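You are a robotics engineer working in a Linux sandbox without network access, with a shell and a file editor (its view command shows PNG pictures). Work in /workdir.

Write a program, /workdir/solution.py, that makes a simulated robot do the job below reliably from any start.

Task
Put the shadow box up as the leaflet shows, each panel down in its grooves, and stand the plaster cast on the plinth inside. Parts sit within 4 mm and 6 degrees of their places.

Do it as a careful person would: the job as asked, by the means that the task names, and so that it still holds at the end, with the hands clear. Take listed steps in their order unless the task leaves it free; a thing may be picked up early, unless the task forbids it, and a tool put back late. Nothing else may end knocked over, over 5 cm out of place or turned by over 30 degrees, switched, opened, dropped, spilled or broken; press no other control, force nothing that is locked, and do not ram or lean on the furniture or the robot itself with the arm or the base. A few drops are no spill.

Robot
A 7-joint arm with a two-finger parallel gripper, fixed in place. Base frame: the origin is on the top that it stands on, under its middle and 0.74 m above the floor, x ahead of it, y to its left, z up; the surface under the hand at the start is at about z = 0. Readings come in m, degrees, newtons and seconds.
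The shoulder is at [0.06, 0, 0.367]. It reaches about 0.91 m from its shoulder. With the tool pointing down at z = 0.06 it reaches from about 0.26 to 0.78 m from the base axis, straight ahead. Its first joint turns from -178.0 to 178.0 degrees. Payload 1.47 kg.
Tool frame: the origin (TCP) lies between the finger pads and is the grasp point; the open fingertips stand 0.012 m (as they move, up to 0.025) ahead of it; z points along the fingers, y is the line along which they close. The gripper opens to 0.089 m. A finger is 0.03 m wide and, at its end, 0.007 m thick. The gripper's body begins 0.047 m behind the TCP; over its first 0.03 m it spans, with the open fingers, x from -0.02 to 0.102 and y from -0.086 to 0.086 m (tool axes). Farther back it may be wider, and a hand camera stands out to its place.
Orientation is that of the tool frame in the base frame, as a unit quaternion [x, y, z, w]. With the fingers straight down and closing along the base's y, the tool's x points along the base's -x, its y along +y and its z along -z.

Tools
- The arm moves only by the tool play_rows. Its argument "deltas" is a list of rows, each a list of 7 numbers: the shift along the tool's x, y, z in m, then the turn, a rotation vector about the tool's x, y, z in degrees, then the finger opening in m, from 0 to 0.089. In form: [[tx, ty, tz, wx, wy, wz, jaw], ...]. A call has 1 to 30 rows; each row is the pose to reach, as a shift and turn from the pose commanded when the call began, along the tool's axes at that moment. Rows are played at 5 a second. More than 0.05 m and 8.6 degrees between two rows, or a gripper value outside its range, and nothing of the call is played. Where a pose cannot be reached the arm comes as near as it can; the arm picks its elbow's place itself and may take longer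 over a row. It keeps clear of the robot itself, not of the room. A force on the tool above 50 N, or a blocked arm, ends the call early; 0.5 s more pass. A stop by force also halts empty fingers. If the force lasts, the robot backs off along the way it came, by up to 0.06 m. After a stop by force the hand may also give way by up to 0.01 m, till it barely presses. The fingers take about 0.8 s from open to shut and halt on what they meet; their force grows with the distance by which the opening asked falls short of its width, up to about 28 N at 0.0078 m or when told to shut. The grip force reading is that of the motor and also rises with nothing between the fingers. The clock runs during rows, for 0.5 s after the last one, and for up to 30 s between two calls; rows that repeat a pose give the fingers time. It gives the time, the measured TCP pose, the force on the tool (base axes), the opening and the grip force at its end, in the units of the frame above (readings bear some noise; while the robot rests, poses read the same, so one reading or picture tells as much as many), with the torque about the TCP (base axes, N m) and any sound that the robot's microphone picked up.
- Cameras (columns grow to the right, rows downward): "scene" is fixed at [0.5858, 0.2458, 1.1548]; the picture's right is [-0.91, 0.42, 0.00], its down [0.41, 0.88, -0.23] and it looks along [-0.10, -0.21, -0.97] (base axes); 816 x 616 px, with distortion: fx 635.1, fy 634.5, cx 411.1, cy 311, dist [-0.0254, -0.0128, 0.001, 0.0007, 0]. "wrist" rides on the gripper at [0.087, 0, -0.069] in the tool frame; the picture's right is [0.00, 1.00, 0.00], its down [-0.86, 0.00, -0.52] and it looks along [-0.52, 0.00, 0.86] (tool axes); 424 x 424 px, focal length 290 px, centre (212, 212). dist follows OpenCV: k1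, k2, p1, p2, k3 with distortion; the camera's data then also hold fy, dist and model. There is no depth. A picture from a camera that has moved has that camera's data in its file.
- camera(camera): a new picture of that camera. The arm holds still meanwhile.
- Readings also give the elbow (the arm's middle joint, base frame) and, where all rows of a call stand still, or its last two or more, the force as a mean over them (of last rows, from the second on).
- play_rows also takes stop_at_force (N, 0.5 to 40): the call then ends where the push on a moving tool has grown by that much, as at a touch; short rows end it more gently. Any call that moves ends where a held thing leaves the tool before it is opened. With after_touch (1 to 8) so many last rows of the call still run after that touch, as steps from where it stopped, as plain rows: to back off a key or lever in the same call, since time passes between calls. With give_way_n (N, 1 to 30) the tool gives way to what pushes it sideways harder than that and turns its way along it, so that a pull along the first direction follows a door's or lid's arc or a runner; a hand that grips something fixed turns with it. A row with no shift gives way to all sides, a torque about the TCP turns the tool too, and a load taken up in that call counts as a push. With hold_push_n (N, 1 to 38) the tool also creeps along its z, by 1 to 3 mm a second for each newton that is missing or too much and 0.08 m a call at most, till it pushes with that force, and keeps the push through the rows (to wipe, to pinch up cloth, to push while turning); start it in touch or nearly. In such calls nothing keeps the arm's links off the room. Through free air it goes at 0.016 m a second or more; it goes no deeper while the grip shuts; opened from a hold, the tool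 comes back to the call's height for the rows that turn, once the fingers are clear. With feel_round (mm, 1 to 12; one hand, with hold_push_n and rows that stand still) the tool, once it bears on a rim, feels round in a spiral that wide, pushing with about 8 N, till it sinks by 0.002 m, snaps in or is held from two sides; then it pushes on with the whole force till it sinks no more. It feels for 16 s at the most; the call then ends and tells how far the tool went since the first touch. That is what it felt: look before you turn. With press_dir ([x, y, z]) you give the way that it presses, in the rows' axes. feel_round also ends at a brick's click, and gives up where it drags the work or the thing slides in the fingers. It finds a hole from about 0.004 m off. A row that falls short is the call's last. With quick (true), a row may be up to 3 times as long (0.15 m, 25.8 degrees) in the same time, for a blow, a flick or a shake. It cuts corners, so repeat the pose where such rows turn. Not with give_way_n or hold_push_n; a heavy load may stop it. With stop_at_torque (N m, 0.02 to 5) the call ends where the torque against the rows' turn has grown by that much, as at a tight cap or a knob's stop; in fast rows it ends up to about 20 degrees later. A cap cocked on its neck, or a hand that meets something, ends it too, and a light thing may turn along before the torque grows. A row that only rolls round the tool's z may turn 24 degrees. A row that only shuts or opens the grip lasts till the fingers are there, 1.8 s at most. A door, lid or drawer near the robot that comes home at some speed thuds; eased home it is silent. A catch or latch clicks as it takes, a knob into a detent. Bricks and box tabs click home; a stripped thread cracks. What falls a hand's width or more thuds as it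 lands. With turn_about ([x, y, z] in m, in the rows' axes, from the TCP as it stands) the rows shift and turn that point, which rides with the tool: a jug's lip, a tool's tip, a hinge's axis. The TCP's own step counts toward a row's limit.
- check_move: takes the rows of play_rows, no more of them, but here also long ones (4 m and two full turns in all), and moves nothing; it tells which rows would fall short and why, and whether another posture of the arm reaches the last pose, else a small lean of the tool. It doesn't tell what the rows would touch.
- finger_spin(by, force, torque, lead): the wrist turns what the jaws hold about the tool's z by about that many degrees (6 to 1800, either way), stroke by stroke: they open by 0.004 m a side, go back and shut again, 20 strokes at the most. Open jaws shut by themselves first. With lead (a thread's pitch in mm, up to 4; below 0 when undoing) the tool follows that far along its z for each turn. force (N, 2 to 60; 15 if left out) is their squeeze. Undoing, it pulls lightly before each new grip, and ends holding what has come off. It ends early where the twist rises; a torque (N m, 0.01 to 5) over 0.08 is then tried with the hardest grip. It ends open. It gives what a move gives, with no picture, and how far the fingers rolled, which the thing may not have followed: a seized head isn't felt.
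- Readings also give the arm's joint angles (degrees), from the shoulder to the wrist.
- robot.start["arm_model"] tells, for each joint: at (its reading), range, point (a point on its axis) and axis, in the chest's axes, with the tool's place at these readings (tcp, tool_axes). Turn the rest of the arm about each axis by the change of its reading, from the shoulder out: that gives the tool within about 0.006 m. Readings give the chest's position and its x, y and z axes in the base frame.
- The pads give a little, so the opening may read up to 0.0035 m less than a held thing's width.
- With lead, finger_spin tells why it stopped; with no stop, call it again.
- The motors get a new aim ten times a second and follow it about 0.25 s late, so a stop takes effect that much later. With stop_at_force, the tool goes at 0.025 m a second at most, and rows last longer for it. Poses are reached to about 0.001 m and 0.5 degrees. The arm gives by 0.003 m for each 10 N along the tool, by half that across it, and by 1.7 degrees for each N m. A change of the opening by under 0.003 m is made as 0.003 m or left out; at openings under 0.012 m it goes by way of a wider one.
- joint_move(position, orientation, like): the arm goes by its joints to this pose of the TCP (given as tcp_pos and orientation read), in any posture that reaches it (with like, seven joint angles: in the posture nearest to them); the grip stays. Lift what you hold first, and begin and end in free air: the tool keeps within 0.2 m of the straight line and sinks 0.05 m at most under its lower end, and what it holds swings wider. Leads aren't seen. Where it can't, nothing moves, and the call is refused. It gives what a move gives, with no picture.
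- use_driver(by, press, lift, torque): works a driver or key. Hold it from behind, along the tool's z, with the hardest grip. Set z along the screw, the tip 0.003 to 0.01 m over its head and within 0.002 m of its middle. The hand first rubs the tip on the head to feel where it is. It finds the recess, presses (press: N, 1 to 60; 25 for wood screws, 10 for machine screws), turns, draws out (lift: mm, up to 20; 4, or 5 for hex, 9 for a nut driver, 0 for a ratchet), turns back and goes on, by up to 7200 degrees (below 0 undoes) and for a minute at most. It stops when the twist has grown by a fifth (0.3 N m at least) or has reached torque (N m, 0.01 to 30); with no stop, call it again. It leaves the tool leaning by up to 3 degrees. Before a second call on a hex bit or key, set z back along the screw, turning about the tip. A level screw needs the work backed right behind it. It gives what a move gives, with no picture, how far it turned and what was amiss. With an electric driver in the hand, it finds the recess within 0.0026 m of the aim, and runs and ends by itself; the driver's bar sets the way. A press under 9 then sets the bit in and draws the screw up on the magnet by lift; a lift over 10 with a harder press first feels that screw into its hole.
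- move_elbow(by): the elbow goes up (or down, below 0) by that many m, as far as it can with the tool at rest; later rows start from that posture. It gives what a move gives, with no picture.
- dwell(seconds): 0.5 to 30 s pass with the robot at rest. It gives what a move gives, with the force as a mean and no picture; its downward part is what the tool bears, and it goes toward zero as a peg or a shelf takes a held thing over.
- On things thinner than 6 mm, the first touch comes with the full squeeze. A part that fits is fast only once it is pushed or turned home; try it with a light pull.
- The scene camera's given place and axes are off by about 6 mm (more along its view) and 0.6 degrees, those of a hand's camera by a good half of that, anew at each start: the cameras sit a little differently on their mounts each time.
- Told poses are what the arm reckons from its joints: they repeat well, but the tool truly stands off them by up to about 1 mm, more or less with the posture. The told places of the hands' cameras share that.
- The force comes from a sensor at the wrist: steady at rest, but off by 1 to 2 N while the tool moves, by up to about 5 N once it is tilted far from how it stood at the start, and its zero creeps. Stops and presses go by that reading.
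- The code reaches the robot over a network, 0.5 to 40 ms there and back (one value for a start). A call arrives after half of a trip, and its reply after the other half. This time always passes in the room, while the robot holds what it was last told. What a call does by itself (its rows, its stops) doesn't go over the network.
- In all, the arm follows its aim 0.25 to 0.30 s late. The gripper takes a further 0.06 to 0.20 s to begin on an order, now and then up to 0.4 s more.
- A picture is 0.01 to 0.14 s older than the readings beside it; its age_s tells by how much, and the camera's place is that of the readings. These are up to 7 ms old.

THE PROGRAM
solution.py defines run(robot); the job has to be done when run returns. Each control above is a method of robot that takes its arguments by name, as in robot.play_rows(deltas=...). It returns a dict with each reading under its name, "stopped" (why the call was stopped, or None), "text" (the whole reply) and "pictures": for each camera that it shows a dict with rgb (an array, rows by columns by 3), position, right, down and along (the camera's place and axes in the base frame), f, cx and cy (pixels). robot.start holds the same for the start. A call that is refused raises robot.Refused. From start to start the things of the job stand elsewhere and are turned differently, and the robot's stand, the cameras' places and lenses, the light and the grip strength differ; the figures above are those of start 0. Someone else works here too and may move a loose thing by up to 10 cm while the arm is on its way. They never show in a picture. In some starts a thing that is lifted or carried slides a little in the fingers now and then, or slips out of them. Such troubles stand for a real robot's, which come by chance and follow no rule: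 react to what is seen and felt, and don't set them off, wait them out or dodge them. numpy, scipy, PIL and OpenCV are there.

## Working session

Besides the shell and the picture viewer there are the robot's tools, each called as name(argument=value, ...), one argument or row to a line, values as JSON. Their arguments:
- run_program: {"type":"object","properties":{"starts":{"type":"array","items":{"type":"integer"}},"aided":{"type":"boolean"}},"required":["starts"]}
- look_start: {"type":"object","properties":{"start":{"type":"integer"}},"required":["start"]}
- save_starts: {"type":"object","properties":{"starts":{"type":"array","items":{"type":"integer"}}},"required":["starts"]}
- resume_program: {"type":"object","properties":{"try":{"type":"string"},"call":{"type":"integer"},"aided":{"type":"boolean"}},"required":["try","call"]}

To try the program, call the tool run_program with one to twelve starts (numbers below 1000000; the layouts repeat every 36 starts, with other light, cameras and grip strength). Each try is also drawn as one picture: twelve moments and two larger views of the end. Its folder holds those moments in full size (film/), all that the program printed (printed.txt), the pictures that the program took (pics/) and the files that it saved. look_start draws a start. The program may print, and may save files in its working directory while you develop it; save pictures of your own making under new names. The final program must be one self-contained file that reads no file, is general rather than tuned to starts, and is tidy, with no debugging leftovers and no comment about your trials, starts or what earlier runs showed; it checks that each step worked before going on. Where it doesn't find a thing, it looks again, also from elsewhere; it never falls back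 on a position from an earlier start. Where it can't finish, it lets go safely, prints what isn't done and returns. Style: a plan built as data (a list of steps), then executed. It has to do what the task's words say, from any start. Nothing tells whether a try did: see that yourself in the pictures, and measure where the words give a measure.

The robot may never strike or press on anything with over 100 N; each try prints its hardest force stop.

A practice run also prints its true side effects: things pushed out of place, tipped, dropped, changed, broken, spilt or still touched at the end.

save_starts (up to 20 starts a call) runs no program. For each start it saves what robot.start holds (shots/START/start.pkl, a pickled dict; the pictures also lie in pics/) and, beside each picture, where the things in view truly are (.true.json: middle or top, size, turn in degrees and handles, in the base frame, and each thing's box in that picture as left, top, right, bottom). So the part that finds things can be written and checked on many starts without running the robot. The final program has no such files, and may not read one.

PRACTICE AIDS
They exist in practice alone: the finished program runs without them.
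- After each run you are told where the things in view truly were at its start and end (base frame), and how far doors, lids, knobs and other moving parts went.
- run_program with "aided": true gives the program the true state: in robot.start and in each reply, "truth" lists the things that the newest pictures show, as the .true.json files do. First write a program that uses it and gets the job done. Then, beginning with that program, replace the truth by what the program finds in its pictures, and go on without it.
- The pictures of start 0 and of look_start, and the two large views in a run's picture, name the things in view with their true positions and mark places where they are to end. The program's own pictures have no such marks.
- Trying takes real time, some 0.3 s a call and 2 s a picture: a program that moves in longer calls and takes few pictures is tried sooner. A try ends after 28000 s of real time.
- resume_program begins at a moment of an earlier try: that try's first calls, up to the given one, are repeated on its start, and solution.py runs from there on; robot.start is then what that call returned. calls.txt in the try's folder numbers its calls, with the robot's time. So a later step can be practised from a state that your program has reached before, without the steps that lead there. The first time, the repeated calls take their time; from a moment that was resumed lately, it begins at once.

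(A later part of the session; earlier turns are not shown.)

```bash
cd /workdir; cat src/10_geometry.py src/20_shapes.py src/25_kit.py src/30_views.py
```

```text
import contextlib
import functools
import itertools

import cv2
import numpy as np
from scipy.ndimage import gaussian_filter1d, maximum_filter1d
from scipy.spatial import ConvexHull, cKDTree
from scipy.spatial.distance import cdist
from scipy.spatial.transform import Rotation

MM = 0.001
DEG = np.pi / 180
UP = np.array([0.0, 0.0, 1.0])


# ---------------------------------------------------------------- poses (4 x 4 matrices)

def pose(place=(0, 0, 0), axes=np.eye(3)):
    result = np.eye(4)
    result[:3, :3] = axes
    result[:3, 3] = place
    return result


def shift(x=0.0, y=0.0, z=0.0):
    return pose((x, y, z))


def turn(axis, degrees):
    return pose(axes=Rotation.from_euler(axis, degrees, degrees=True).as_matrix())


def twist(step):
    """The pose for a shift and a rotation vector."""
    return pose(step[:3], cv2.Rodrigues(np.array(step[3:6], float))[0])


def untwist(frame):
    return np.r_[frame[:3, 3], Rotation.from_matrix(frame[:3, :3]).as_rotvec()]


def inv(frame):
    return pose(-frame[:3, :3].T @ frame[:3, 3], frame[:3, :3].T)


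def apply(frame, points):
    return np.asarray(points) @ frame[:3, :3].T + frame[:3, 3]


def unit(vectors):
    return vectors / (np.linalg.norm(vectors, axis=-1, keepdims=True) + 1e-12)


def heading(vector):
    return np.degrees(np.arctan2(vector[1], vector[0]))


def wrap(degrees):
    return (degrees + 180) % 360 - 180


def tilt(frame):
    return np.degrees(np.arccos(np.clip(frame[2, 2], -1, 1)))


def upright(place, yaw=0.0):
    return pose(place) @ turn("z", yaw)


def hand_pose(place, yaw, lean=0.0):
    """Fingers down, the camera's side towards yaw; a lean raises that side."""
    return upright(place, yaw) @ turn("x", 180) @ turn("y", lean)


def spread(shifts, turns):
    """How far a pose may be off: three shifts in mm and three turns in degrees."""
    return np.r_[np.multiply(shifts, MM), np.multiply(turns, DEG)]


def apart(first, second, millimetres, degrees):
    """How far two poses differ, in units of this shift and this turn."""
    return np.linalg.norm(untwist(inv(first) @ second) / spread((millimetres,) * 3, (degrees,) * 3))


# ---------------------------------------------------------------- shapes (given in mm, kept in m)

class Shape:
    """A solid of boxes and at most one turned body, with the edges that a camera can see on it."""

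    def __init__(self):
        self.boxes = []
        self.profile = self.contour = self.sheet = None
        self.points = np.zeros((0, 3))
        self.tangents = np.zeros((0, 3))
        self.edge_ids = np.zeros(0, int)

    def _add_edge(self, points, tangents):
        self.edge_ids = np.r_[self.edge_ids, np.full(len(points), len(self.points))]
        self.points = np.r_[self.points, points * MM]
        self.tangents = np.r_[self.tangents, np.broadcast_to(unit(tangents), points.shape)]

    def line(self, a, b):
        a, b = np.array(a, float), np.array(b, float)
        length = np.linalg.norm(b - a)
        count = max(2, int(length / np.clip(length / 12, 0.8, 2.5)))
        margin = min(1.2 / length, 0.35)
        self._add_edge(a + np.linspace(margin, 1 - margin, count)[:, None] * (b - a), b - a)
        return self

    def loop(self, corners, z):
        for a, b in zip(corners, corners[1:] + corners[:1]):
            self.line((*a, z), (*b, z))
        return self

    def ring(self, x, y, z, radius):
        angle = np.linspace(0, 2 * np.pi, max(20, int(radius * 3)), endpoint=False)
        cos, sin = np.cos(angle), np.sin(angle)
        self._add_edge(np.c_[x + radius * cos, y + radius * sin, z + 0 * cos], np.c_[-sin, cos, 0 * cos])
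        return self

    def box(self, xs, ys, zs):
        self.boxes.append(np.sort([xs, ys, zs]).T * MM)
        return self

    def prism(self, corners, low, high):
        xs, ys = np.array(corners).T
        for corner in corners:
            self.line((*corner, low), (*corner, high))
        return self.loop(corners, low).loop(corners, high).box((min(xs), max(xs)), (min(ys), max(ys)), (low, high))

    def taper(self, wide, base, narrow, end):
        """A tapered end on a thin sheet, from the wide outline at one height to the narrow one at another."""
        self.sheet = True
        for a, b in zip(wide, narrow):
            self.line((*a, base), (*b, end))
        xs, ys = np.array(narrow).T
        return self.loop(narrow, end).box((min(xs), max(xs)), (min(ys), max(ys)), (base, end))

    def turned(self, profile):
        """A body of revolution from (height, radius) pairs, bottom first."""
        self.profile = np.array(profile, float) * MM
        slopes = np.diff(self.profile[:, 1]) / np.diff(self.profile[:, 0])
        heights = np.arange(self.profile[0, 0] + MM, self.profile[-1, 0] - MM / 2, MM)
        self.contour = [(z, slopes[np.searchsorted(self.profile[:, 0], z) - 1]) for z in heights]
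        for z, below, above in zip(self.profile[1:, 0], slopes, slopes[1:]):
            self.contour += [(z, slope) for slope in np.arange(above, below, 0.03)]
        return self

    def radius(self, z):
        return np.interp(z, *self.profile.T, left=-1, right=-1)

    def edges(self, eye):
        """Points, directions and numbers of all edges, with the outline that is seen from eye."""
        if self.profile is None:
            return self.points, self.tangents, self.edge_ids
        z, slope = np.transpose(self.contour)
        radius = self.radius(z)
        cos = (radius + slope * (eye[2] - z)) / (np.hypot(eye[0], eye[1]) + 1e-9)
        z, radius, slope, cos = (np.tile(v[abs(cos) < 0.98], 2) for v in (z, radius, slope, cos))
        side = np.repeat([1, -1], len(z) // 2)
        angle = np.arctan2(eye[1], eye[0]) + side * np.arccos(cos)
        points = np.c_[radius * np.cos(angle), radius * np.sin(angle), z]
        tangents = unit(np.cross(np.c_[np.cos(angle), np.sin(angle), -slope], eye - points))
        return np.r_[self.points, points], np.r_[self.tangents, tangents], np.r_[self.edge_ids, side - 2]

    def entry(self, eye, rays, grow=0.0):
        """After how many of their lengths the rays from eye meet one of the boxes."""
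        steps = 1 / np.where(abs(rays) < 1e-9, 1e-9, rays).T
        nearest = np.full(len(rays), np.inf)
        for low, high in self.boxes:
            a, b = (low - grow - eye)[:, None] * steps, (high + grow - eye)[:, None] * steps
            enter, leave = np.minimum(a, b).max(0), np.maximum(a, b).min(0)
            nearest = np.where((enter < leave) & (leave > 0), np.minimum(nearest, enter), nearest)
        return nearest

    def hides(self, eye, points, grow=-0.1 * MM):
        """Which of the points lie behind this solid, seen from eye."""
        rays = points - eye
        hidden = self.entry(eye, rays, grow) < 1
        if self.profile is not None:
            way = unit(-rays)
            nearest = ((self.profile[:, 0].mean() * UP - points) * way).sum(1)
            reach = np.maximum(nearest[:, None] + np.arange(-50, 50, 1.5) * MM, 0)
            path = points[:, None] + reach[..., None] * way[:, None]
            inside = np.hypot(path[..., 0], path[..., 1]) < self.radius(path[..., 2]) + 3 * min(grow, 0) + max(grow, 0)
            inside &= (path[..., 2] > self.profile[0, 0] - grow) & (path[..., 2] < self.profile[-1, 0] + grow)
            hidden |= inside.any(1)
        return hidden

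    def distance(self, points):
        """How far each point lies outside this solid (below 0: inside)."""
        gaps = [np.maximum(low - points, points - high) for low, high in self.boxes]
        if self.profile is not None:
            (low, _), (high, _), z = self.profile[0], self.profile[-1], points[:, 2]
            gaps.append(np.c_[np.hypot(*points[:, :2].T) - np.interp(z, *self.profile.T), np.maximum(low - z, z - high)])
        return np.min([np.linalg.norm(np.maximum(gap, 0), axis=1) + np.minimum(gap.max(1), 0) for gap in gaps], 0)

    def bounds(self):
        corners = [corner for box in self.boxes for corner in box]
        if self.profile is not None:
            corners += [(side * radius, side * radius, z) for z, radius in self.profile for side in (1, -1)]
        return np.min(corners, 0), np.max(corners, 0)

    def corners(self):
        return np.array([corner for box in self.boxes for corner in itertools.product(*box.T)])

    def creases(self):
        """Pieces of the main body's convex edges: their middles, their runs and the normals on either side."""
        if self.profile is None:
            low, high = self.bounds() if self.sheet else self.boxes[0]
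            corners = ((high[0], high[1]), (low[0], high[1]), (low[0], low[1]), (high[0], low[1]))
            levels = np.array([[(*corner, z) for corner in corners] for z in (low[2], high[2])])
        else:
            angles = np.arange(0, 360, 24) * DEG
            levels = np.array([np.c_[r * np.cos(angles), r * np.sin(angles), z + 0 * angles] for z, r in self.profile])
        around, upward = np.roll(levels, -1, 1) - levels, np.diff(levels, axis=0)
        faces = unit(np.cross(around[:-1], upward))
        cap = np.broadcast_to(UP, faces[:1].shape)
        capped = np.r_[-cap, faces, cap]
        edges = np.r_[np.stack([levels, around, capped[1:], capped[:-1]], 2),
                      np.stack([levels[:-1], upward, np.roll(faces, 1, 1), faces], 2)].reshape(-1, 4, 3)
        piece = max(0.016, np.linalg.norm(edges[:, 1], axis=1).max() / 7)
        pieces = []
        for start, run, first, second in edges:
            count = int(np.ceil(np.linalg.norm(run) / piece))
            if np.cross(first, second) @ run > 0:
                pieces += [(start + (i + 0.5) / count * run, run / count, first, second) for i in range(count)]
        return np.array(pieces, np.float32).transpose(1, 0, 2)

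    def skin(self):
        """Points all over the surface."""
        parts = []
        for low, high in self.boxes:
            step = max(5 * MM, (high - low).max() / 35)
            ticks = [np.linspace(a, b, int((b - a) / step) + 2) for a, b in zip(low, high)]
            grid = np.stack(np.meshgrid(*ticks), -1).reshape(-1, 3)
            parts.append(grid[((grid == low) | (grid == high)).any(1)])
        if self.profile is not None:
            z, angle = np.meshgrid(np.linspace(*self.profile[[0, -1], 0], 16), np.arange(0, 360, 15) * DEG)
            parts.append(np.stack([self.radius(z) * np.cos(angle), self.radius(z) * np.sin(angle), z], -1).reshape(-1, 3))
        return np.concatenate(parts)


def rectangle(length, width, x=0.0, y=0.0):
    return [(x + i * length / 2, y + j * width / 2) for i, j in ((1, 1), (-1, 1), (-1, -1), (1, -1))]


def fingertip(opening):
    """How far the fingertips stand ahead of the TCP."""
    return np.interp(opening, [0.0, 0.025, 0.05, 0.07, 0.089], [0.025, 0.0248, 0.0228, 0.019, 0.012])


def bite_shape(opening, width):
    """The space through which the fingers close on a thing of this width."""
    half, tip = opening / MM / 2, fingertip(width) / MM
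    return Shape().box((-16, 16), (-half, half), (tip - 45, tip))


@functools.lru_cache(200)
def hand_shape(opening):
    """Fingers, linkage, body, camera and wrist, in the tool's frame."""
    half, tip = opening / MM / 2, fingertip(opening) / MM
    link = np.interp(half, [2, 12.5, 25, 44.5], [56, 65, 75, 87])
    hand = Shape()
    for side in (1, -1):
        hand.box((-16, 16), (side * half, side * (half + 7)), (tip - 42, tip))
        hand.box((-10, 10), (side * half, side * (half + 13)), (tip - 44, tip - 9))
        hand.box((-16, 16), (side * (half + 3), side * (half + 20)), (tip - 75, tip - 42))
        hand.box((-16, 16), (side * (half + 3), side * (half + link + 20) / 2), (tip - 75, tip - 51))
        hand.box((-16, 16), (side * 20, side * link), (-100, tip - 59))
    hand.box((-26, 26), (-55, 55), (-85, -47)).box((-33, 33), (-55, 55), (-125, -85))
    hand.box((-45, 45), (-58, 58), (-260, -125)).box((-59, -30), (-22, 22), (-128, -82))
    return hand.box((76, 115), (-18, 18), (-108, -64)).box((30, 80), (-8, 8), (-132, -92))


# ---------------------------------------------------------------- the kit

SOCKET_X, SOCKET_Y = 110, 72
FLOOR_TOP, BOARD_TOP = 18 * MM, 6 * MM
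POST_LENGTH, TENON, PIN = 150, 14, 20
PANEL_HEIGHT = 149
PIVOT_Y = -12


def floor_shape():
    """Origin in the middle of the top face; the front is towards -y."""
    shape = Shape().prism(rectangle(256, 180), -18, 0).ring(0, PIVOT_Y, 9, 2.9)
    for x, y in rectangle(2 * SOCKET_X, 2 * SOCKET_Y):
        shape.loop(rectangle(15, 15, x, y), 0)
    return shape


def post_shape(corner):
    """Origin at the foot of the pin; one groove faces -y and a corner post's second one +x."""
    w, g, d = 11.9, 2.75, 6
    outline = [(w, w), (-w, w), (-w, -w), (-g, -w), (-g, -d), (g, -d), (g, -w), (w, -w)]
    if corner:
        outline += [(w, -g), (d, -g), (d, g), (w, g)]
    shape = Shape().prism(outline, -POST_LENGTH, 0).ring(0, 0, PIN, 1.9)
    return shape.box((-2.5, 2.5), (-2.5, 2.5), (0, PIN - 0.5)).prism(rectangle(14, 14), -POST_LENGTH - TENON, -POST_LENGTH)


def panel_shape(length):
    """Origin in the middle of the top edge."""
    wide, narrow = rectangle(length, 4), rectangle(length - 6, 2.6)
    shape = Shape().prism(wide, 4 - PANEL_HEIGHT, -4)
    return shape.taper(wide, -4, narrow, 0).taper(wide, 4 - PANEL_HEIGHT, narrow, -PANEL_HEIGHT)


def plate_shape(length, width, thickness, hole_x, hole_y):
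    """Origin in the middle of the top face."""
    shape = Shape().prism(rectangle(length, width), -thickness, 0)
    return shape.ring(hole_x, hole_y, 0, 3.6).ring(-hole_x, hole_y, 0, 3.6)


def plinth_shape():
    """Origin in the middle of the top."""
    return Shape().turned([(-21.4, 29), (-1, 29)]).ring(0, 0, -1, 29).ring(0, 0, -21.2, 29).ring(0, 0, 0, 16.6)


def cast_shape():
    """Origin in the middle of the mouth."""
    profile = [(0, 16), (7.3, 16), (14.5, 6.6), (19.4, 14), (23.6, 17.5), (25.6, 19), (41.2, 22.9), (53, 22.15), (59, 19.1),
               (68.2, 10.9), (75.8, 10), (88, 15), (91, 15)]
    shape = Shape().turned([(z - 91, radius) for z, radius in profile])
    return shape.ring(0, 0, 0, 15).ring(0, 0, 0, 10.9).ring(0, 0, -83.7, 16).ring(0, 0, -91, 16)


class Kind:
    """A sort of thing: how it looks, how it may stand or lie, how it is held and how it goes into its place.

    colour gives the ranges of redness, blueness and lightness against the room's grey.
    rests are the ways in which it is laid out and falls those in which it may land, each as
    (height of its lowest point in mm, range of yaws, turn about its x, turn about its y).
    twins are the turns about its z that leave its outline the same, and turns those that leave it wholly the same.
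    entry is how far it travels from first meeting its seat till it is home; gap is the fingers' room beside it."""

    def __init__(self, name, shape, colour=(), rests=(), falls=(), twins=(0,), turns=(0,), holds=(), entry=0, gap=8):
        self.name, self.shape, self.colour = name, shape, np.array(colour)
< truncated lines 342-461 >
... END_POST, -SOCKET_X, -SOCKET_Y, POST_LENGTH, 180),
    Step("front right post", END_POST, SOCKET_X, -SOCKET_Y, POST_LENGTH, 180),
    Step("plinth", PLINTH, 0, PIVOT_Y, 22, 0),
    Step("plaster cast", CAST, 0, PIVOT_Y, 22 - 6 + 91, 0),
    Step("back panel", BACK_PANEL, 0, SOCKET_Y, PANEL_HEIGHT, 0),
    Step("red panel", RED_PANEL, -SOCKET_X, 0, PANEL_HEIGHT, 90),
    Step("white panel", WHITE_PANEL, SOCKET_X, 0, PANEL_HEIGHT, 90),
    Step("left tie rail", RAIL, -SOCKET_X, 0, POST_LENGTH + 10, 90),
    Step("right tie rail", RAIL, SOCKET_X, 0, POST_LENGTH + 10, 90),
    Step("roof shade", ROOF, 0, SOCKET_Y - 16, POST_LENGTH + 16, 0),
]


# ---------------------------------------------------------------- pictures and edge fitting

MOUNT = pose((0.0866, 0, -0.0694), [[0, -0.85599, -0.51699], [1, 0, 0], [0, -0.51699, 0.85599]])
GAMMA = 2.2


class View:
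    """A picture of the wrist camera. mount_error is shared by all views and found by calibration."""

    def __init__(self, picture, opening, mount_error):
        axes = Rotation.from_matrix(np.c_[picture["right"], picture["down"], picture["along"]]).as_matrix()
        self.told = pose(picture["position"], axes)
        self.tool = self.told @ inv(MOUNT)
        self.mount_error = mount_error
        self.opening = opening
        self.focal = picture["f"]
        self.centre = np.array([picture["cx"], picture["cy"]]) - 0.5
        self.image = cv2.GaussianBlur(np.asarray(picture["rgb"], np.float32), (0, 0), 0.6)
        self.light = cv2.GaussianBlur((np.asarray(picture["rgb"], np.float32) / 255) ** GAMMA, (0, 0), 0.6)
        self.size = np.array(self.image.shape[1::-1])
        self.hand = hand_shape(round(opening, 3))

    @property
    def camera(self):
        return self.told @ self.mount_error

    def project(self, points):
        local = apply(inv(self.camera), points)
        return self.focal * local[..., :2] / np.maximum(local[..., 2:], 1e-4) + self.centre

    def in_frame(self, pixels, margin=3):
        return ((pixels > margin) & (pixels < self.size - 1 - margin)).all(-1)

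    def hidden(self, points, solids, grow):
        eye = self.camera[:3, 3]
        hidden = np.zeros(len(points), bool)
        for shape, frame in solids:
            back = inv(frame)
            hidden |= shape.hides(apply(back, eye), apply(back, points), grow)
        return hidden


def sample(image, pixels, outside=0):
    pixels = pixels.astype(np.float32)
    return cv2.remap(image, pixels[..., 0], pixels[..., 1], cv2.INTER_LINEAR, borderValue=(outside,) * 4)


class Edges:
    """The edges of a shape that one view should show, and the picture's own edges across each of them."""

    STEP = 0.5

    def __init__(self, view, shape, frame, others, reach):
        self.view = view
        eye = apply(inv(frame), view.camera[:3, 3])
        local, tangents, ids = shape.edges(eye)
        points = apply(frame, local)
        pixels = view.project(points)
        along = view.project(points + 0.1 * MM * tangents @ frame[:3, :3].T) - pixels
        keep = view.in_frame(pixels) & ~shape.hides(eye, local)
        keep &= np.linalg.norm(along, axis=1) > 0.01
        outermost = shape.sheet and self._outermost(pixels, view.in_frame(pixels, -1500))
        keep[keep] = self._lone(pixels[keep], unit(along[keep]), ids[keep]) | (outermost[keep] if shape.sheet else False)
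        keep[keep] = ~view.hidden(points[keep], others, 1.0 * MM)
        keep[keep] = ~view.hidden(points[keep], [(finger_shape(view.opening), view.tool)], 0.0)
        self.points, self.pixels = points[keep], pixels[keep]
        along = unit(along[keep])
        self.normals = along[:, ::-1] * [1, -1]
        self.offsets = np.arange(-reach, reach + self.STEP / 2, self.STEP)
        if not keep.any():
            self.weights, self.strength, self.peaks = np.zeros(0), *np.zeros((2, 0, len(self.offsets)))
            return
        crowd = cKDTree(self.pixels).query_ball_point(self.pixels, 2.0, return_length=True)
        self.weights = 1.0 / crowd
        across = self.pixels[:, None] + self.offsets[:, None] * self.normals[:, None]
        light = np.mean([sample(view.light, np.clip(across + k * along[:, None], 0, view.size - 1)) for k in (-1, 0, 1)], 0)
        slope = np.linalg.norm(gaussian_filter1d(light, 1.2, axis=1, order=1, mode="nearest"), axis=2) / self.STEP
        left, right = np.roll(slope, 1, 1), np.roll(slope, -1, 1)
        is_peak = (slope > left) & (slope >= right)
        is_peak[:, [0, -1]] = False
        contrast = slope * 255 / GAMMA * (light.mean(2) + 1e-3) ** (1 / GAMMA - 1)
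        self.strength = np.where(is_peak & (contrast > 1.2), contrast ** 2 / (contrast ** 2 + 3.0 ** 2), 0)
        self.peaks = self.offsets + self.STEP * (left - right) / (2 * np.minimum(left - 2 * slope + right, -1e-9))

    @staticmethod
    def _lone(pixels, along, ids):
        """Edges that run close beside another blur into it and can't be measured."""
        lone = np.ones(len(pixels), bool)
        if len(pixels):
            i, j = cKDTree(pixels).query_pairs(4.5, output_type="ndarray").T
            gap = abs(((pixels[i] - pixels[j]) * along[i][:, ::-1] * [1, -1]).sum(1))
            close = (ids[i] != ids[j]) & (abs((along[i] * along[j]).sum(1)) > 0.9) & (gap > 0.7) & (gap < 2.8)
            lone[i[close]] = lone[j[close]] = False
        return lone

    @staticmethod
    def _outermost(pixels, valid):
        if valid.sum() < 4:
            return valid
        sides = ConvexHull(pixels[valid], qhull_options="QJ").equations
        return (pixels @ sides[:, :2].T + sides[:, 2]).max(1) > -0.5

    def linearise(self, move, axes):
        """Where the edges lie across their lines after a move, and how that changes with the pose and the mount."""
        camera = self.view.camera
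        points = apply(move, self.points)
        seen = apply(inv(camera), points)
        offset = ((self.view.project(points) - self.pixels) * self.normals).sum(1)
        slope = np.c_[self.normals, -(self.normals * seen[:, :2]).sum(1) / seen[:, 2]] * self.view.focal / seen[:, 2:]
        in_axes = slope @ camera[:3, :3].T @ axes[:3, :3]
        return offset, np.c_[in_axes, np.cross(apply(inv(axes), points), in_axes), -slope, -np.cross(seen, slope)]

    def match(self, offset, width):
        """The picture's edge nearest to each of the shape's, and how much it counts."""
        merit = self.strength * np.exp(-0.5 * np.minimum((self.peaks - offset[:, None]) / width, 9) ** 2)
        rows, best = np.arange(len(merit)), merit.argmax(1)
        return np.where(merit[rows, best] > 0, self.peaks[rows, best], offset), merit[rows, best]

    def merit_table(self, width):
        kernel = np.exp(-0.5 * ((self.offsets[:, None] - self.offsets) / width) ** 2).astype(np.float32)
        table = (self.strength.astype(np.float32)[:, :, None] * kernel).max(1)
        table[:, [0, -1]] = 0
        return table * self.weights[:, None]


def finger_shape(opening):
    """What the fingers hide from the wrist camera, with a margin on all but the pads' faces."""
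    half, tip = opening / MM / 2, fingertip(opening) / MM
    fingers = Shape()
    for side in (1, -1):
        fingers.box((-18, 18), (side * (half - 1), side * (half + 10)), (tip - 45, tip + 2))
        fingers.box((-18, 18), (side * half, side * (half + 16)), (tip - 60, tip - 7))
        fingers.box((-18, 18), (side * half, side * (half + 30)), (tip - 70, tip - 40))
    return fingers


class Fit:
    """The outcome of a fit: the move that it asks, the first solid's new pose, and how much edge was sought and met."""

    def __init__(self, move, frame, sought, met):
        self.move, self.pose = twist(untwist(move)), twist(untwist(move @ frame))
        self.sought, self.share, self.score = sought, met / max(sought, 1e-9), met - 0.4 * sought


def find_edges(views, solids, move, others, reach):
    moved = [(shape, move @ frame) for shape, frame in solids]
    return [Edges(view, *solid, [*others, *moved[:i], *moved[i + 1:]], reach)
            for view in views for i, solid in enumerate(moved)]


def search(views, solids, leeway, others, axes):
    """The move within leeway with which most of the solids' edges meet edges of the pictures."""
    still = np.eye(4)
    slopes = np.concatenate([edges.linearise(still, axes)[1][:, :6] for edges in find_edges(views, solids, still, others, 1)])
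    if len(slopes) < 8:
        return still
    reach = float(np.clip(np.round(2.5 * np.percentile(np.linalg.norm(slopes * leeway, axis=1), 80)), 4, 40))
    found = find_edges(views, solids, still, others, reach)
    stride = slice(None, None, max(1, len(slopes) // 350))
    slopes = slopes[stride].astype(np.float32)
    random = np.random.default_rng(0)
    steps = random.normal(size=(5000, 6)) * leeway
    steps[0] = 0
    for width in np.geomspace(max(reach / 8, 1.0), 0.8, 5):
        table = np.concatenate([edges.merit_table(width) for edges in found])[stride]
        columns = np.rint((steps.astype(np.float32) @ slopes.T + reach) / Edges.STEP).astype(np.int32)
        merit = table[np.arange(len(table)), np.clip(columns, 0, table.shape[1] - 1)].sum(1)
        merit -= 0.005 * merit.max() * ((steps / leeway) ** 2).sum(1)
        best = steps[np.argsort(-merit)[:40]]
        jitter = np.linalg.inv(slopes.T @ slopes / len(slopes) * (2.5 / width) ** 2 + np.diag(9 / leeway ** 2))
        steps = np.r_[best, np.repeat(best, 40, 0) + random.normal(size=(1600, 6)) @ np.linalg.cholesky(jitter).T]
    return axes @ twist(best[0]) @ inv(axes)


def fit(views, solids, leeway, others=(), axes=None, mount_leeway=None, widths=(1.5, 0.9, 0.6), wide=True):
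    """Moves solids, (shape, pose) pairs, as one onto the edges in the views.

    leeway is given along axes (else the first solid's own); others are solids that may hide them."""
    axes = solids[0][1] if axes is None else axes
    move = search(views, solids, leeway, others, axes) if wide else np.eye(4)
    priors = leeway if mount_leeway is None else np.r_[leeway, mount_leeway]
    sought = met = 0.0
    for width in widths:
        found, since = find_edges(views, solids, move, others, max(4.0, round(3 * width))), inv(move)
        weights = np.concatenate([edges.weights for edges in found])
        if len(weights) < 8:
            break
        found = [edges for edges in found if len(edges.weights)]
        for _ in range(4):
            offsets, slopes = zip(*(edges.linearise(move @ since, axes) for edges in found))
            peaks, merits = zip(*(edges.match(offset, width) for edges, offset in zip(found, offsets)))
            misses, merit = np.concatenate(peaks) - np.concatenate(offsets), np.concatenate(merits)
            slopes = np.concatenate(slopes)[:, :len(priors)]
            weighted = slopes * (weights * merit / max(0.7, 0.3 * width ** 2) ** 2)[:, None]
            so_far = np.r_[untwist(inv(axes) @ move @ axes), untwist(views[0].mount_error)][:len(priors)]
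            step = np.linalg.solve(weighted.T @ slopes + np.diag(priors ** -2.0), weighted.T @ misses - so_far / priors ** 2)
            move = axes @ twist(step) @ inv(axes) @ move
            if mount_leeway is not None:
                views[0].mount_error[:] = views[0].mount_error @ twist(step[6:])
        sought, met = weights.sum(), (weights * merit).sum()
    return Fit(move, solids[0][1], sought, met)


def gradient(image, blur):
    """The slopes across and down a picture, in the colour that changes most."""
    smooth = cv2.GaussianBlur(image, (0, 0), blur)
    slopes = np.stack([cv2.Sobel(smooth, cv2.CV_32F, *order, scale=1 / 8) for order in ((1, 0), (0, 1))])
    return np.take_along_axis(slopes, (slopes ** 2).sum(0).argmax(2)[None, ..., None], 3)[..., 0]


def edge_distances(view):
    """For each of eight directions, how far each half pixel lies from a sharp edge that runs that way."""
    image = cv2.resize(view.image, None, fx=2, fy=2, interpolation=cv2.INTER_CUBIC)
    across, down = gradient(image, 1.2)
    edges = cv2.Canny(np.int16(200 * across), np.int16(200 * down), 100, 150, L2gradient=True) > 0
    edges &= np.hypot(across, down) > np.hypot(*gradient(image, 5)) + 0.4
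    angle = np.arctan2(across, -down)
    return np.array([cv2.distanceTransform(np.uint8(~edges | (abs(np.sin(angle - k * np.pi / 8)) > 0.36)), cv2.DIST_L2, 3) / 2
                     for k in range(8)])


def slides(view, shape, frame, leeway):
    """The likeliest poses of a held solid, which may have slid far between the pads."""
    distances, fingers = edge_distances(view), Scan(view, 0).depth
    eye, in_hand = apply(inv(frame), view.camera[:3, 3]), inv(view.tool) @ frame
    points, tangents, _ = shape.edges(eye)
    shown = ~shape.hides(eye, points)
    points, runs = apply(in_hand, points[shown]), 0.1 * MM * tangents[shown] @ in_hand[:3, :3].T
    pixels = view.project(apply(view.tool, points))
    spaced = np.unique(np.rint(pixels / 3), axis=0, return_index=True)[1]
    spaced = spaced[::len(spaced) // 300 + 1]
    runs /= np.linalg.norm(view.project(apply(view.tool, points + runs)) - pixels, axis=1, keepdims=True) + 0.02
    points, runs = points[spaced].T.astype(np.float32), runs[spaced].T.astype(np.float32)
    camera, limit = inv(view.camera) @ view.tool, 2 * view.size[0] - 3
    random = np.random.default_rng(0)
    steps = random.normal(size=(16000, 6)) * leeway
    steps[:, [0, 2]] = random.uniform(-1, 1, (len(steps), 2)) * leeway[[0, 2]]
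    for width, keep in ((4, 300), (3, 150), (2, 80), (1.3, 50), (1, 30), (0.8, 30)):
        axes = (camera[:3, :3] @ Rotation.from_rotvec(steps[:, 3:]).as_matrix()).astype(np.float32)
        seen, moved = axes @ points + apply(camera, steps[:, :3]).astype(np.float32)[..., None], axes @ runs
        depth = np.maximum(seen[:, 2], 0.01)
        rays = seen[:, :2].swapaxes(0, 1) / depth
        across, down = view.focal * (moved[:, :2].swapaxes(0, 1) - rays * moved[:, 2]) / depth
        x, y = np.clip(2 * (view.focal * rays + np.float32(view.centre)[:, None, None]) + 1, 0, limit).astype(np.int32)
        visible = (np.minimum(x, y) > 0) & (np.maximum(x, y) < limit) & (depth < fingers[y // 6, x // 6])
        way = np.rint(np.arctan2(down, across) * (8 / np.pi)).astype(np.int32) % 8
        gains = np.exp(-0.5 * (distances[way, y, x] / width) ** 2) - 0.4
        best = steps[np.argsort(-(visible * gains * np.hypot(across, down)).sum(1))[:4000]]
        cells = np.rint(best[:, [0, 2]] / 0.008).astype(int) @ [100, 1]
        rank = np.tril(cells[:, None] == cells, -1).sum(1)
        leaders, best = best[rank == 0], best[rank < keep // 8][:keep]
        jitter = np.minimum(leeway, spread((0.5, 0.15, 0.7), (0.1, 0.35, 0.15)) * width)
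        steps = np.repeat(best, 3000 // keep, 0)
        steps = np.r_[best, steps + random.normal(size=steps.shape) * jitter]
        steps = steps[(abs(steps) < leeway)[:, [0, 2]].all(1)]
    return [view.tool @ twist(step) @ in_hand for step in leaders[:6]]
```

```bash
cd /workdir; sed -n 62,200p src/25_kit.py
```

```text
    def __init__(self, name, shape, colour=(), rests=(), falls=(), twins=(0,), turns=(0,), holds=(), entry=0, gap=8):
        self.name, self.shape, self.colour = name, shape, np.array(colour)
        self.holds, self.entry, self.gap = sorted(holds, key=lambda hold: hold.cost), entry * MM, gap * MM
        self.twins, self.turns = ([turn("z", degrees) for degrees in spins] for spins in (twins, turns))
        self.skin, self.creases = shape.skin(), shape.creases()
        outline = self.creases[0].astype(float)
        self.middle = (outline.min(0) + outline.max(0)) / 2
        self.core = self.middle + 0.6 * (outline[np.linspace(0, len(outline) - 1, 12).astype(int)] - self.middle)
        self.rests, self.falls = ([self._lying(*way) for way in ways] for ways in (rests, falls))

    def _lying(self, base, yaws, about_x=0, about_y=0):
        frame = turn("x", about_x) @ turn("y", about_y) @ pose(-self.middle)
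        return shift(z=base * MM - apply(frame, self.skin)[:, 2].min()) @ frame, yaws


class Hold:
    """A way to hold a part: the tool's pose on it, the width between the pads and how little it is liked.

    clear is how far the hand draws back till the fingers are clear of the part. With a hold that isn't direct,
    the part has to be put down and taken anew before it can go into its place."""

    def __init__(self, on_part, width, cost, clear=40, direct=True):
        self.on_part = self.way_in = self.raised = on_part
        self.width = self.span = width * MM
        self.cost, self.clear, self.direct = cost, max(clear, 40) * MM, direct


def holds(width, depth, yaws, leans=(0,), asides=(0,), backs=(0,), cost=0.0, direct=True):
    """Holds with the TCP depth mm under the part's origin, aside mm towards the camera and back mm less deep."""
    return [Hold(turn("z", yaw) @ hand_pose((aside * MM, 0, -depth * MM), 0, lean) @ shift(z=-back * MM), width,
                 cost + abs(lean) / 30 + (lean < 0) * 0.5 + abs(back - backs[0]) / 4 + abs(aside - asides[0]) / 25,
                 min(depth - back + 32, 65), direct)
            for yaw in yaws for lean in leans for aside in asides for back in backs]


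def edge_holds(edge, length, height, cost):
    """Holds on one edge of a fallen panel. Where the hand can't lie in the panel's plane, it comes in tipped
    about the edge, with one finger under it, and then raises the panel about its far edge."""
    found = []
    for yaw, aside, lean, depth, tipped in itertools.product(ENDS, np.linspace(-1, 1, 7) * (length / 2 - 18), (0, 30, -30, 55, -55),
                                                             (20, 5, -5, -13), (0, 20, -20, 33, -33, 45, -45)):
        on_edge = turn("z", yaw) @ hand_pose((aside * MM, 0, -depth * MM), 0, lean)
        covered = depth + 25 * np.cos(lean * DEG) + 16 * abs(np.sin(lean * DEG))
        hold = Hold(edge @ on_edge, 4, cost + abs(aside) / 80 + abs(lean) / 30 + (20 - depth) ** 2 / 300 + abs(tipped) / 20, 65, False)
        across = covered * np.tan(tipped * DEG) * MM
        hold.span += abs(across)
        hold.way_in = edge @ turn("x", tipped) @ shift(y=-across / 2) @ on_edge
        hold.raised = edge @ shift(z=-height * MM) @ turn("x", tipped) @ shift(z=height * MM) @ on_edge
        found.append(hold)
    return found


ROUND, SQUARE, ENDS = range(0, 360, 15), range(0, 360, 90), (0, 180)
LEANS = range(12, 90, 10)
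LIGHT_WOOD = (0.12, 0.4), (-0.45, -0.15), (-0.8, 0.5)
DARK_WOOD = (0.1, 0.5), (-0.35, -0.03), (-1.9, -0.5)
WHITE = (-0.06, 0.2), (-0.08, 0.06), (-1.1, 1.0)


def post_kind(name, corner, colour):
    ways = holds(24, 20, SQUARE, (0, 12, 22, 30)) + holds(24, 30, SQUARE, (45, -45, 60, -60), backs=(16, 20, 24, 28), cost=3)
    ways += [hold for depth in (80, 50, 110) for hold in holds(24, depth, SQUARE, (90, -90), backs=(15, 19), cost=9, direct=False)]
    return Kind(name, post_shape(corner), colour, [(7, 90)], [(0, 180, 90), (6, 180, 90), (18, 180, 90)] + [(4, 360, lean) for lean in LEANS],
                twins=SQUARE, entry=TENON, holds=ways)


def side_edge(length, side):
    """The frame of a panel's upright edge, set like the panel's own frame on its top edge."""
    return shift(side * length / 2 * MM, 0, -PANEL_HEIGHT / 2 * MM) @ turn("y", side * 90)


def panel_kind(name, length, colour):
    falls = [(2, 180, 90), (18, 180, 90), (24, 180)] + [(4, 360, lean, side) for lean in LEANS for side in (0, 90)]
    ways = holds(4, 30, ENDS, asides=length / 2 - np.array([55, 40, 25])) + edge_holds(np.eye(4), length, PANEL_HEIGHT, 9)
    ways += [hold for side in (1, -1) for hold in edge_holds(side_edge(length, side), PANEL_HEIGHT, length, 10)]
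    return Kind(name, panel_shape(length), colour, [(8, 180)], falls, turns=ENDS, entry=POST_LENGTH, gap=12, holds=ways)


def plate_falls():
    return [(2, 180), (18, 180), (176, 180), (4, 180, 90)] + [(6, 360, 0, lean) for lean in LEANS]


STAND = Kind("robot's stand", Shape().box((-145, 142), (-125, 215), (0, 75)).box((-60, 110), (-55, 55), (0, 400)))
RACK = Kind("rack", Shape().box((-118, 118), (-16, 16), (6, 21)))
HOLDER = Kind("holder", Shape().box((-8, 8), (-13, 13), (6, 28)))
BOARD = Kind("parts board", Shape().box((-130, 130), (-155, 155), (0, 6)), ((-0.6, -0.12), (0.1, 0.5), (-2.0, 0.5)))
LEAFLET = Kind("leaflet", Shape().prism(rectangle(420, 2), -297, 0), ((-0.08, 0.05), (-0.08, 0.06), (0.05, 1.0)),
               [(5, 360, 30)])
FLOOR = Kind("stage floor", floor_shape(), ((-0.05, 0.03), (0.035, 0.14), (-0.7, 0.05)), [(0, 180)], twins=ENDS)
CORNER_POST = post_kind("corner post", True, DARK_WOOD)
END_POST = post_kind("end post", False, LIGHT_WOOD)
PLINTH = Kind("plinth", plinth_shape(), ((0.08, 0.45), (-0.3, 0.0), (-1.5, -0.15)), [(4, 1)], [(22, 1), (4, 180, 90)],
              turns=ROUND, entry=9, holds=holds(58, -2, ROUND, backs=(0, 3)) + holds(58, 11, ROUND, (15, 30, 45), backs=(15, 19), cost=1))
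CAST = Kind("cast", cast_shape(), WHITE, [(5, 1), (2, 360, 90)], [(18, 1), (36, 1), (18, 360, 90)], turns=ROUND, entry=6,
            holds=holds(45.5, 38, ROUND) + holds(30, 3, ROUND, cost=2)
            + holds(45, 45, ENDS, (40, 50, 60, -30, -40, -50), backs=(0, 5, 10, 14))
            + holds(45, 45, ENDS, (90, -90), backs=(5, 10), cost=9, direct=False))
BACK_PANEL = panel_kind("back panel", 206, ((-0.14, 0.06), (-0.14, 0.1), (-3.0, -0.95)))
RED_PANEL = panel_kind("red panel", 130, ((0.4, 1.5), (-0.25, 0.25), (-3.0, 0.0)))
WHITE_PANEL = panel_kind("white panel", 130, WHITE)
RAIL = Kind("tie rail", plate_shape(168, 24, 10, SOCKET_Y, 0), ((0.12, 0.35), (-0.4, -0.15), (-0.4, 0.6)),
            [(4, 180)], plate_falls(), turns=ENDS, entry=PIN, gap=6,
            holds=holds(24, -17, ENDS, asides=(0, 15, -15, 30, -30, 45, -45, 60, -60), backs=(0, 2, 4)))
ROOF = Kind("roof shade", plate_shape(244, 56, 6, SOCKET_X, 16), ((-0.05, 0.03), (0.02, 0.1), (-1.2, -0.35)),
            [(14, 180)], plate_falls(), twins=ENDS, entry=PIN - 10,
            holds=holds(56, -11, ENDS, asides=(25, 0), backs=(0, 3, 6, 8)))
PANELS = RED_PANEL, BACK_PANEL, WHITE_PANEL
POSTS = END_POST, CORNER_POST
KIT = [*PANELS, END_POST, END_POST, CORNER_POST, CORNER_POST, ROOF, RAIL, RAIL, PLINTH, CAST]


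class Step:
    """One part to be fitted; its place is given in the floor's frame, in mm and degrees."""

    def __init__(self, name, kind, x, y, z, yaw):
        self.name, self.kind, self.place = name, kind, upright(np.array([x, y, z]) * MM, yaw)


PLAN = [
    Step("back left post", CORNER_POST, -SOCKET_X, SOCKET_Y, POST_LENGTH, 0),
    Step("back right post", CORNER_POST, SOCKET_X, SOCKET_Y, POST_LENGTH, -90),
    Step("front left post", END_POST, -SOCKET_X, -SOCKET_Y, POST_LENGTH, 180),
    Step("front right post", END_POST, SOCKET_X, -SOCKET_Y, POST_LENGTH, 180),
    Step("plinth", PLINTH, 0, PIVOT_Y, 22, 0),
    Step("plaster cast", CAST, 0, PIVOT_Y, 22 - 6 + 91, 0),
    Step("back panel", BACK_PANEL, 0, SOCKET_Y, PANEL_HEIGHT, 0),
    Step("red panel", RED_PANEL, -SOCKET_X, 0, PANEL_HEIGHT, 90),
    Step("white panel", WHITE_PANEL, SOCKET_X, 0, PANEL_HEIGHT, 90),
    Step("left tie rail", RAIL, -SOCKET_X, 0, POST_LENGTH + 10, 90),
    Step("right tie rail", RAIL, SOCKET_X, 0, POST_LENGTH + 10, 90),
    Step("roof shade", ROOF, 0, SOCKET_Y - 16, POST_LENGTH + 16, 0),
]
```

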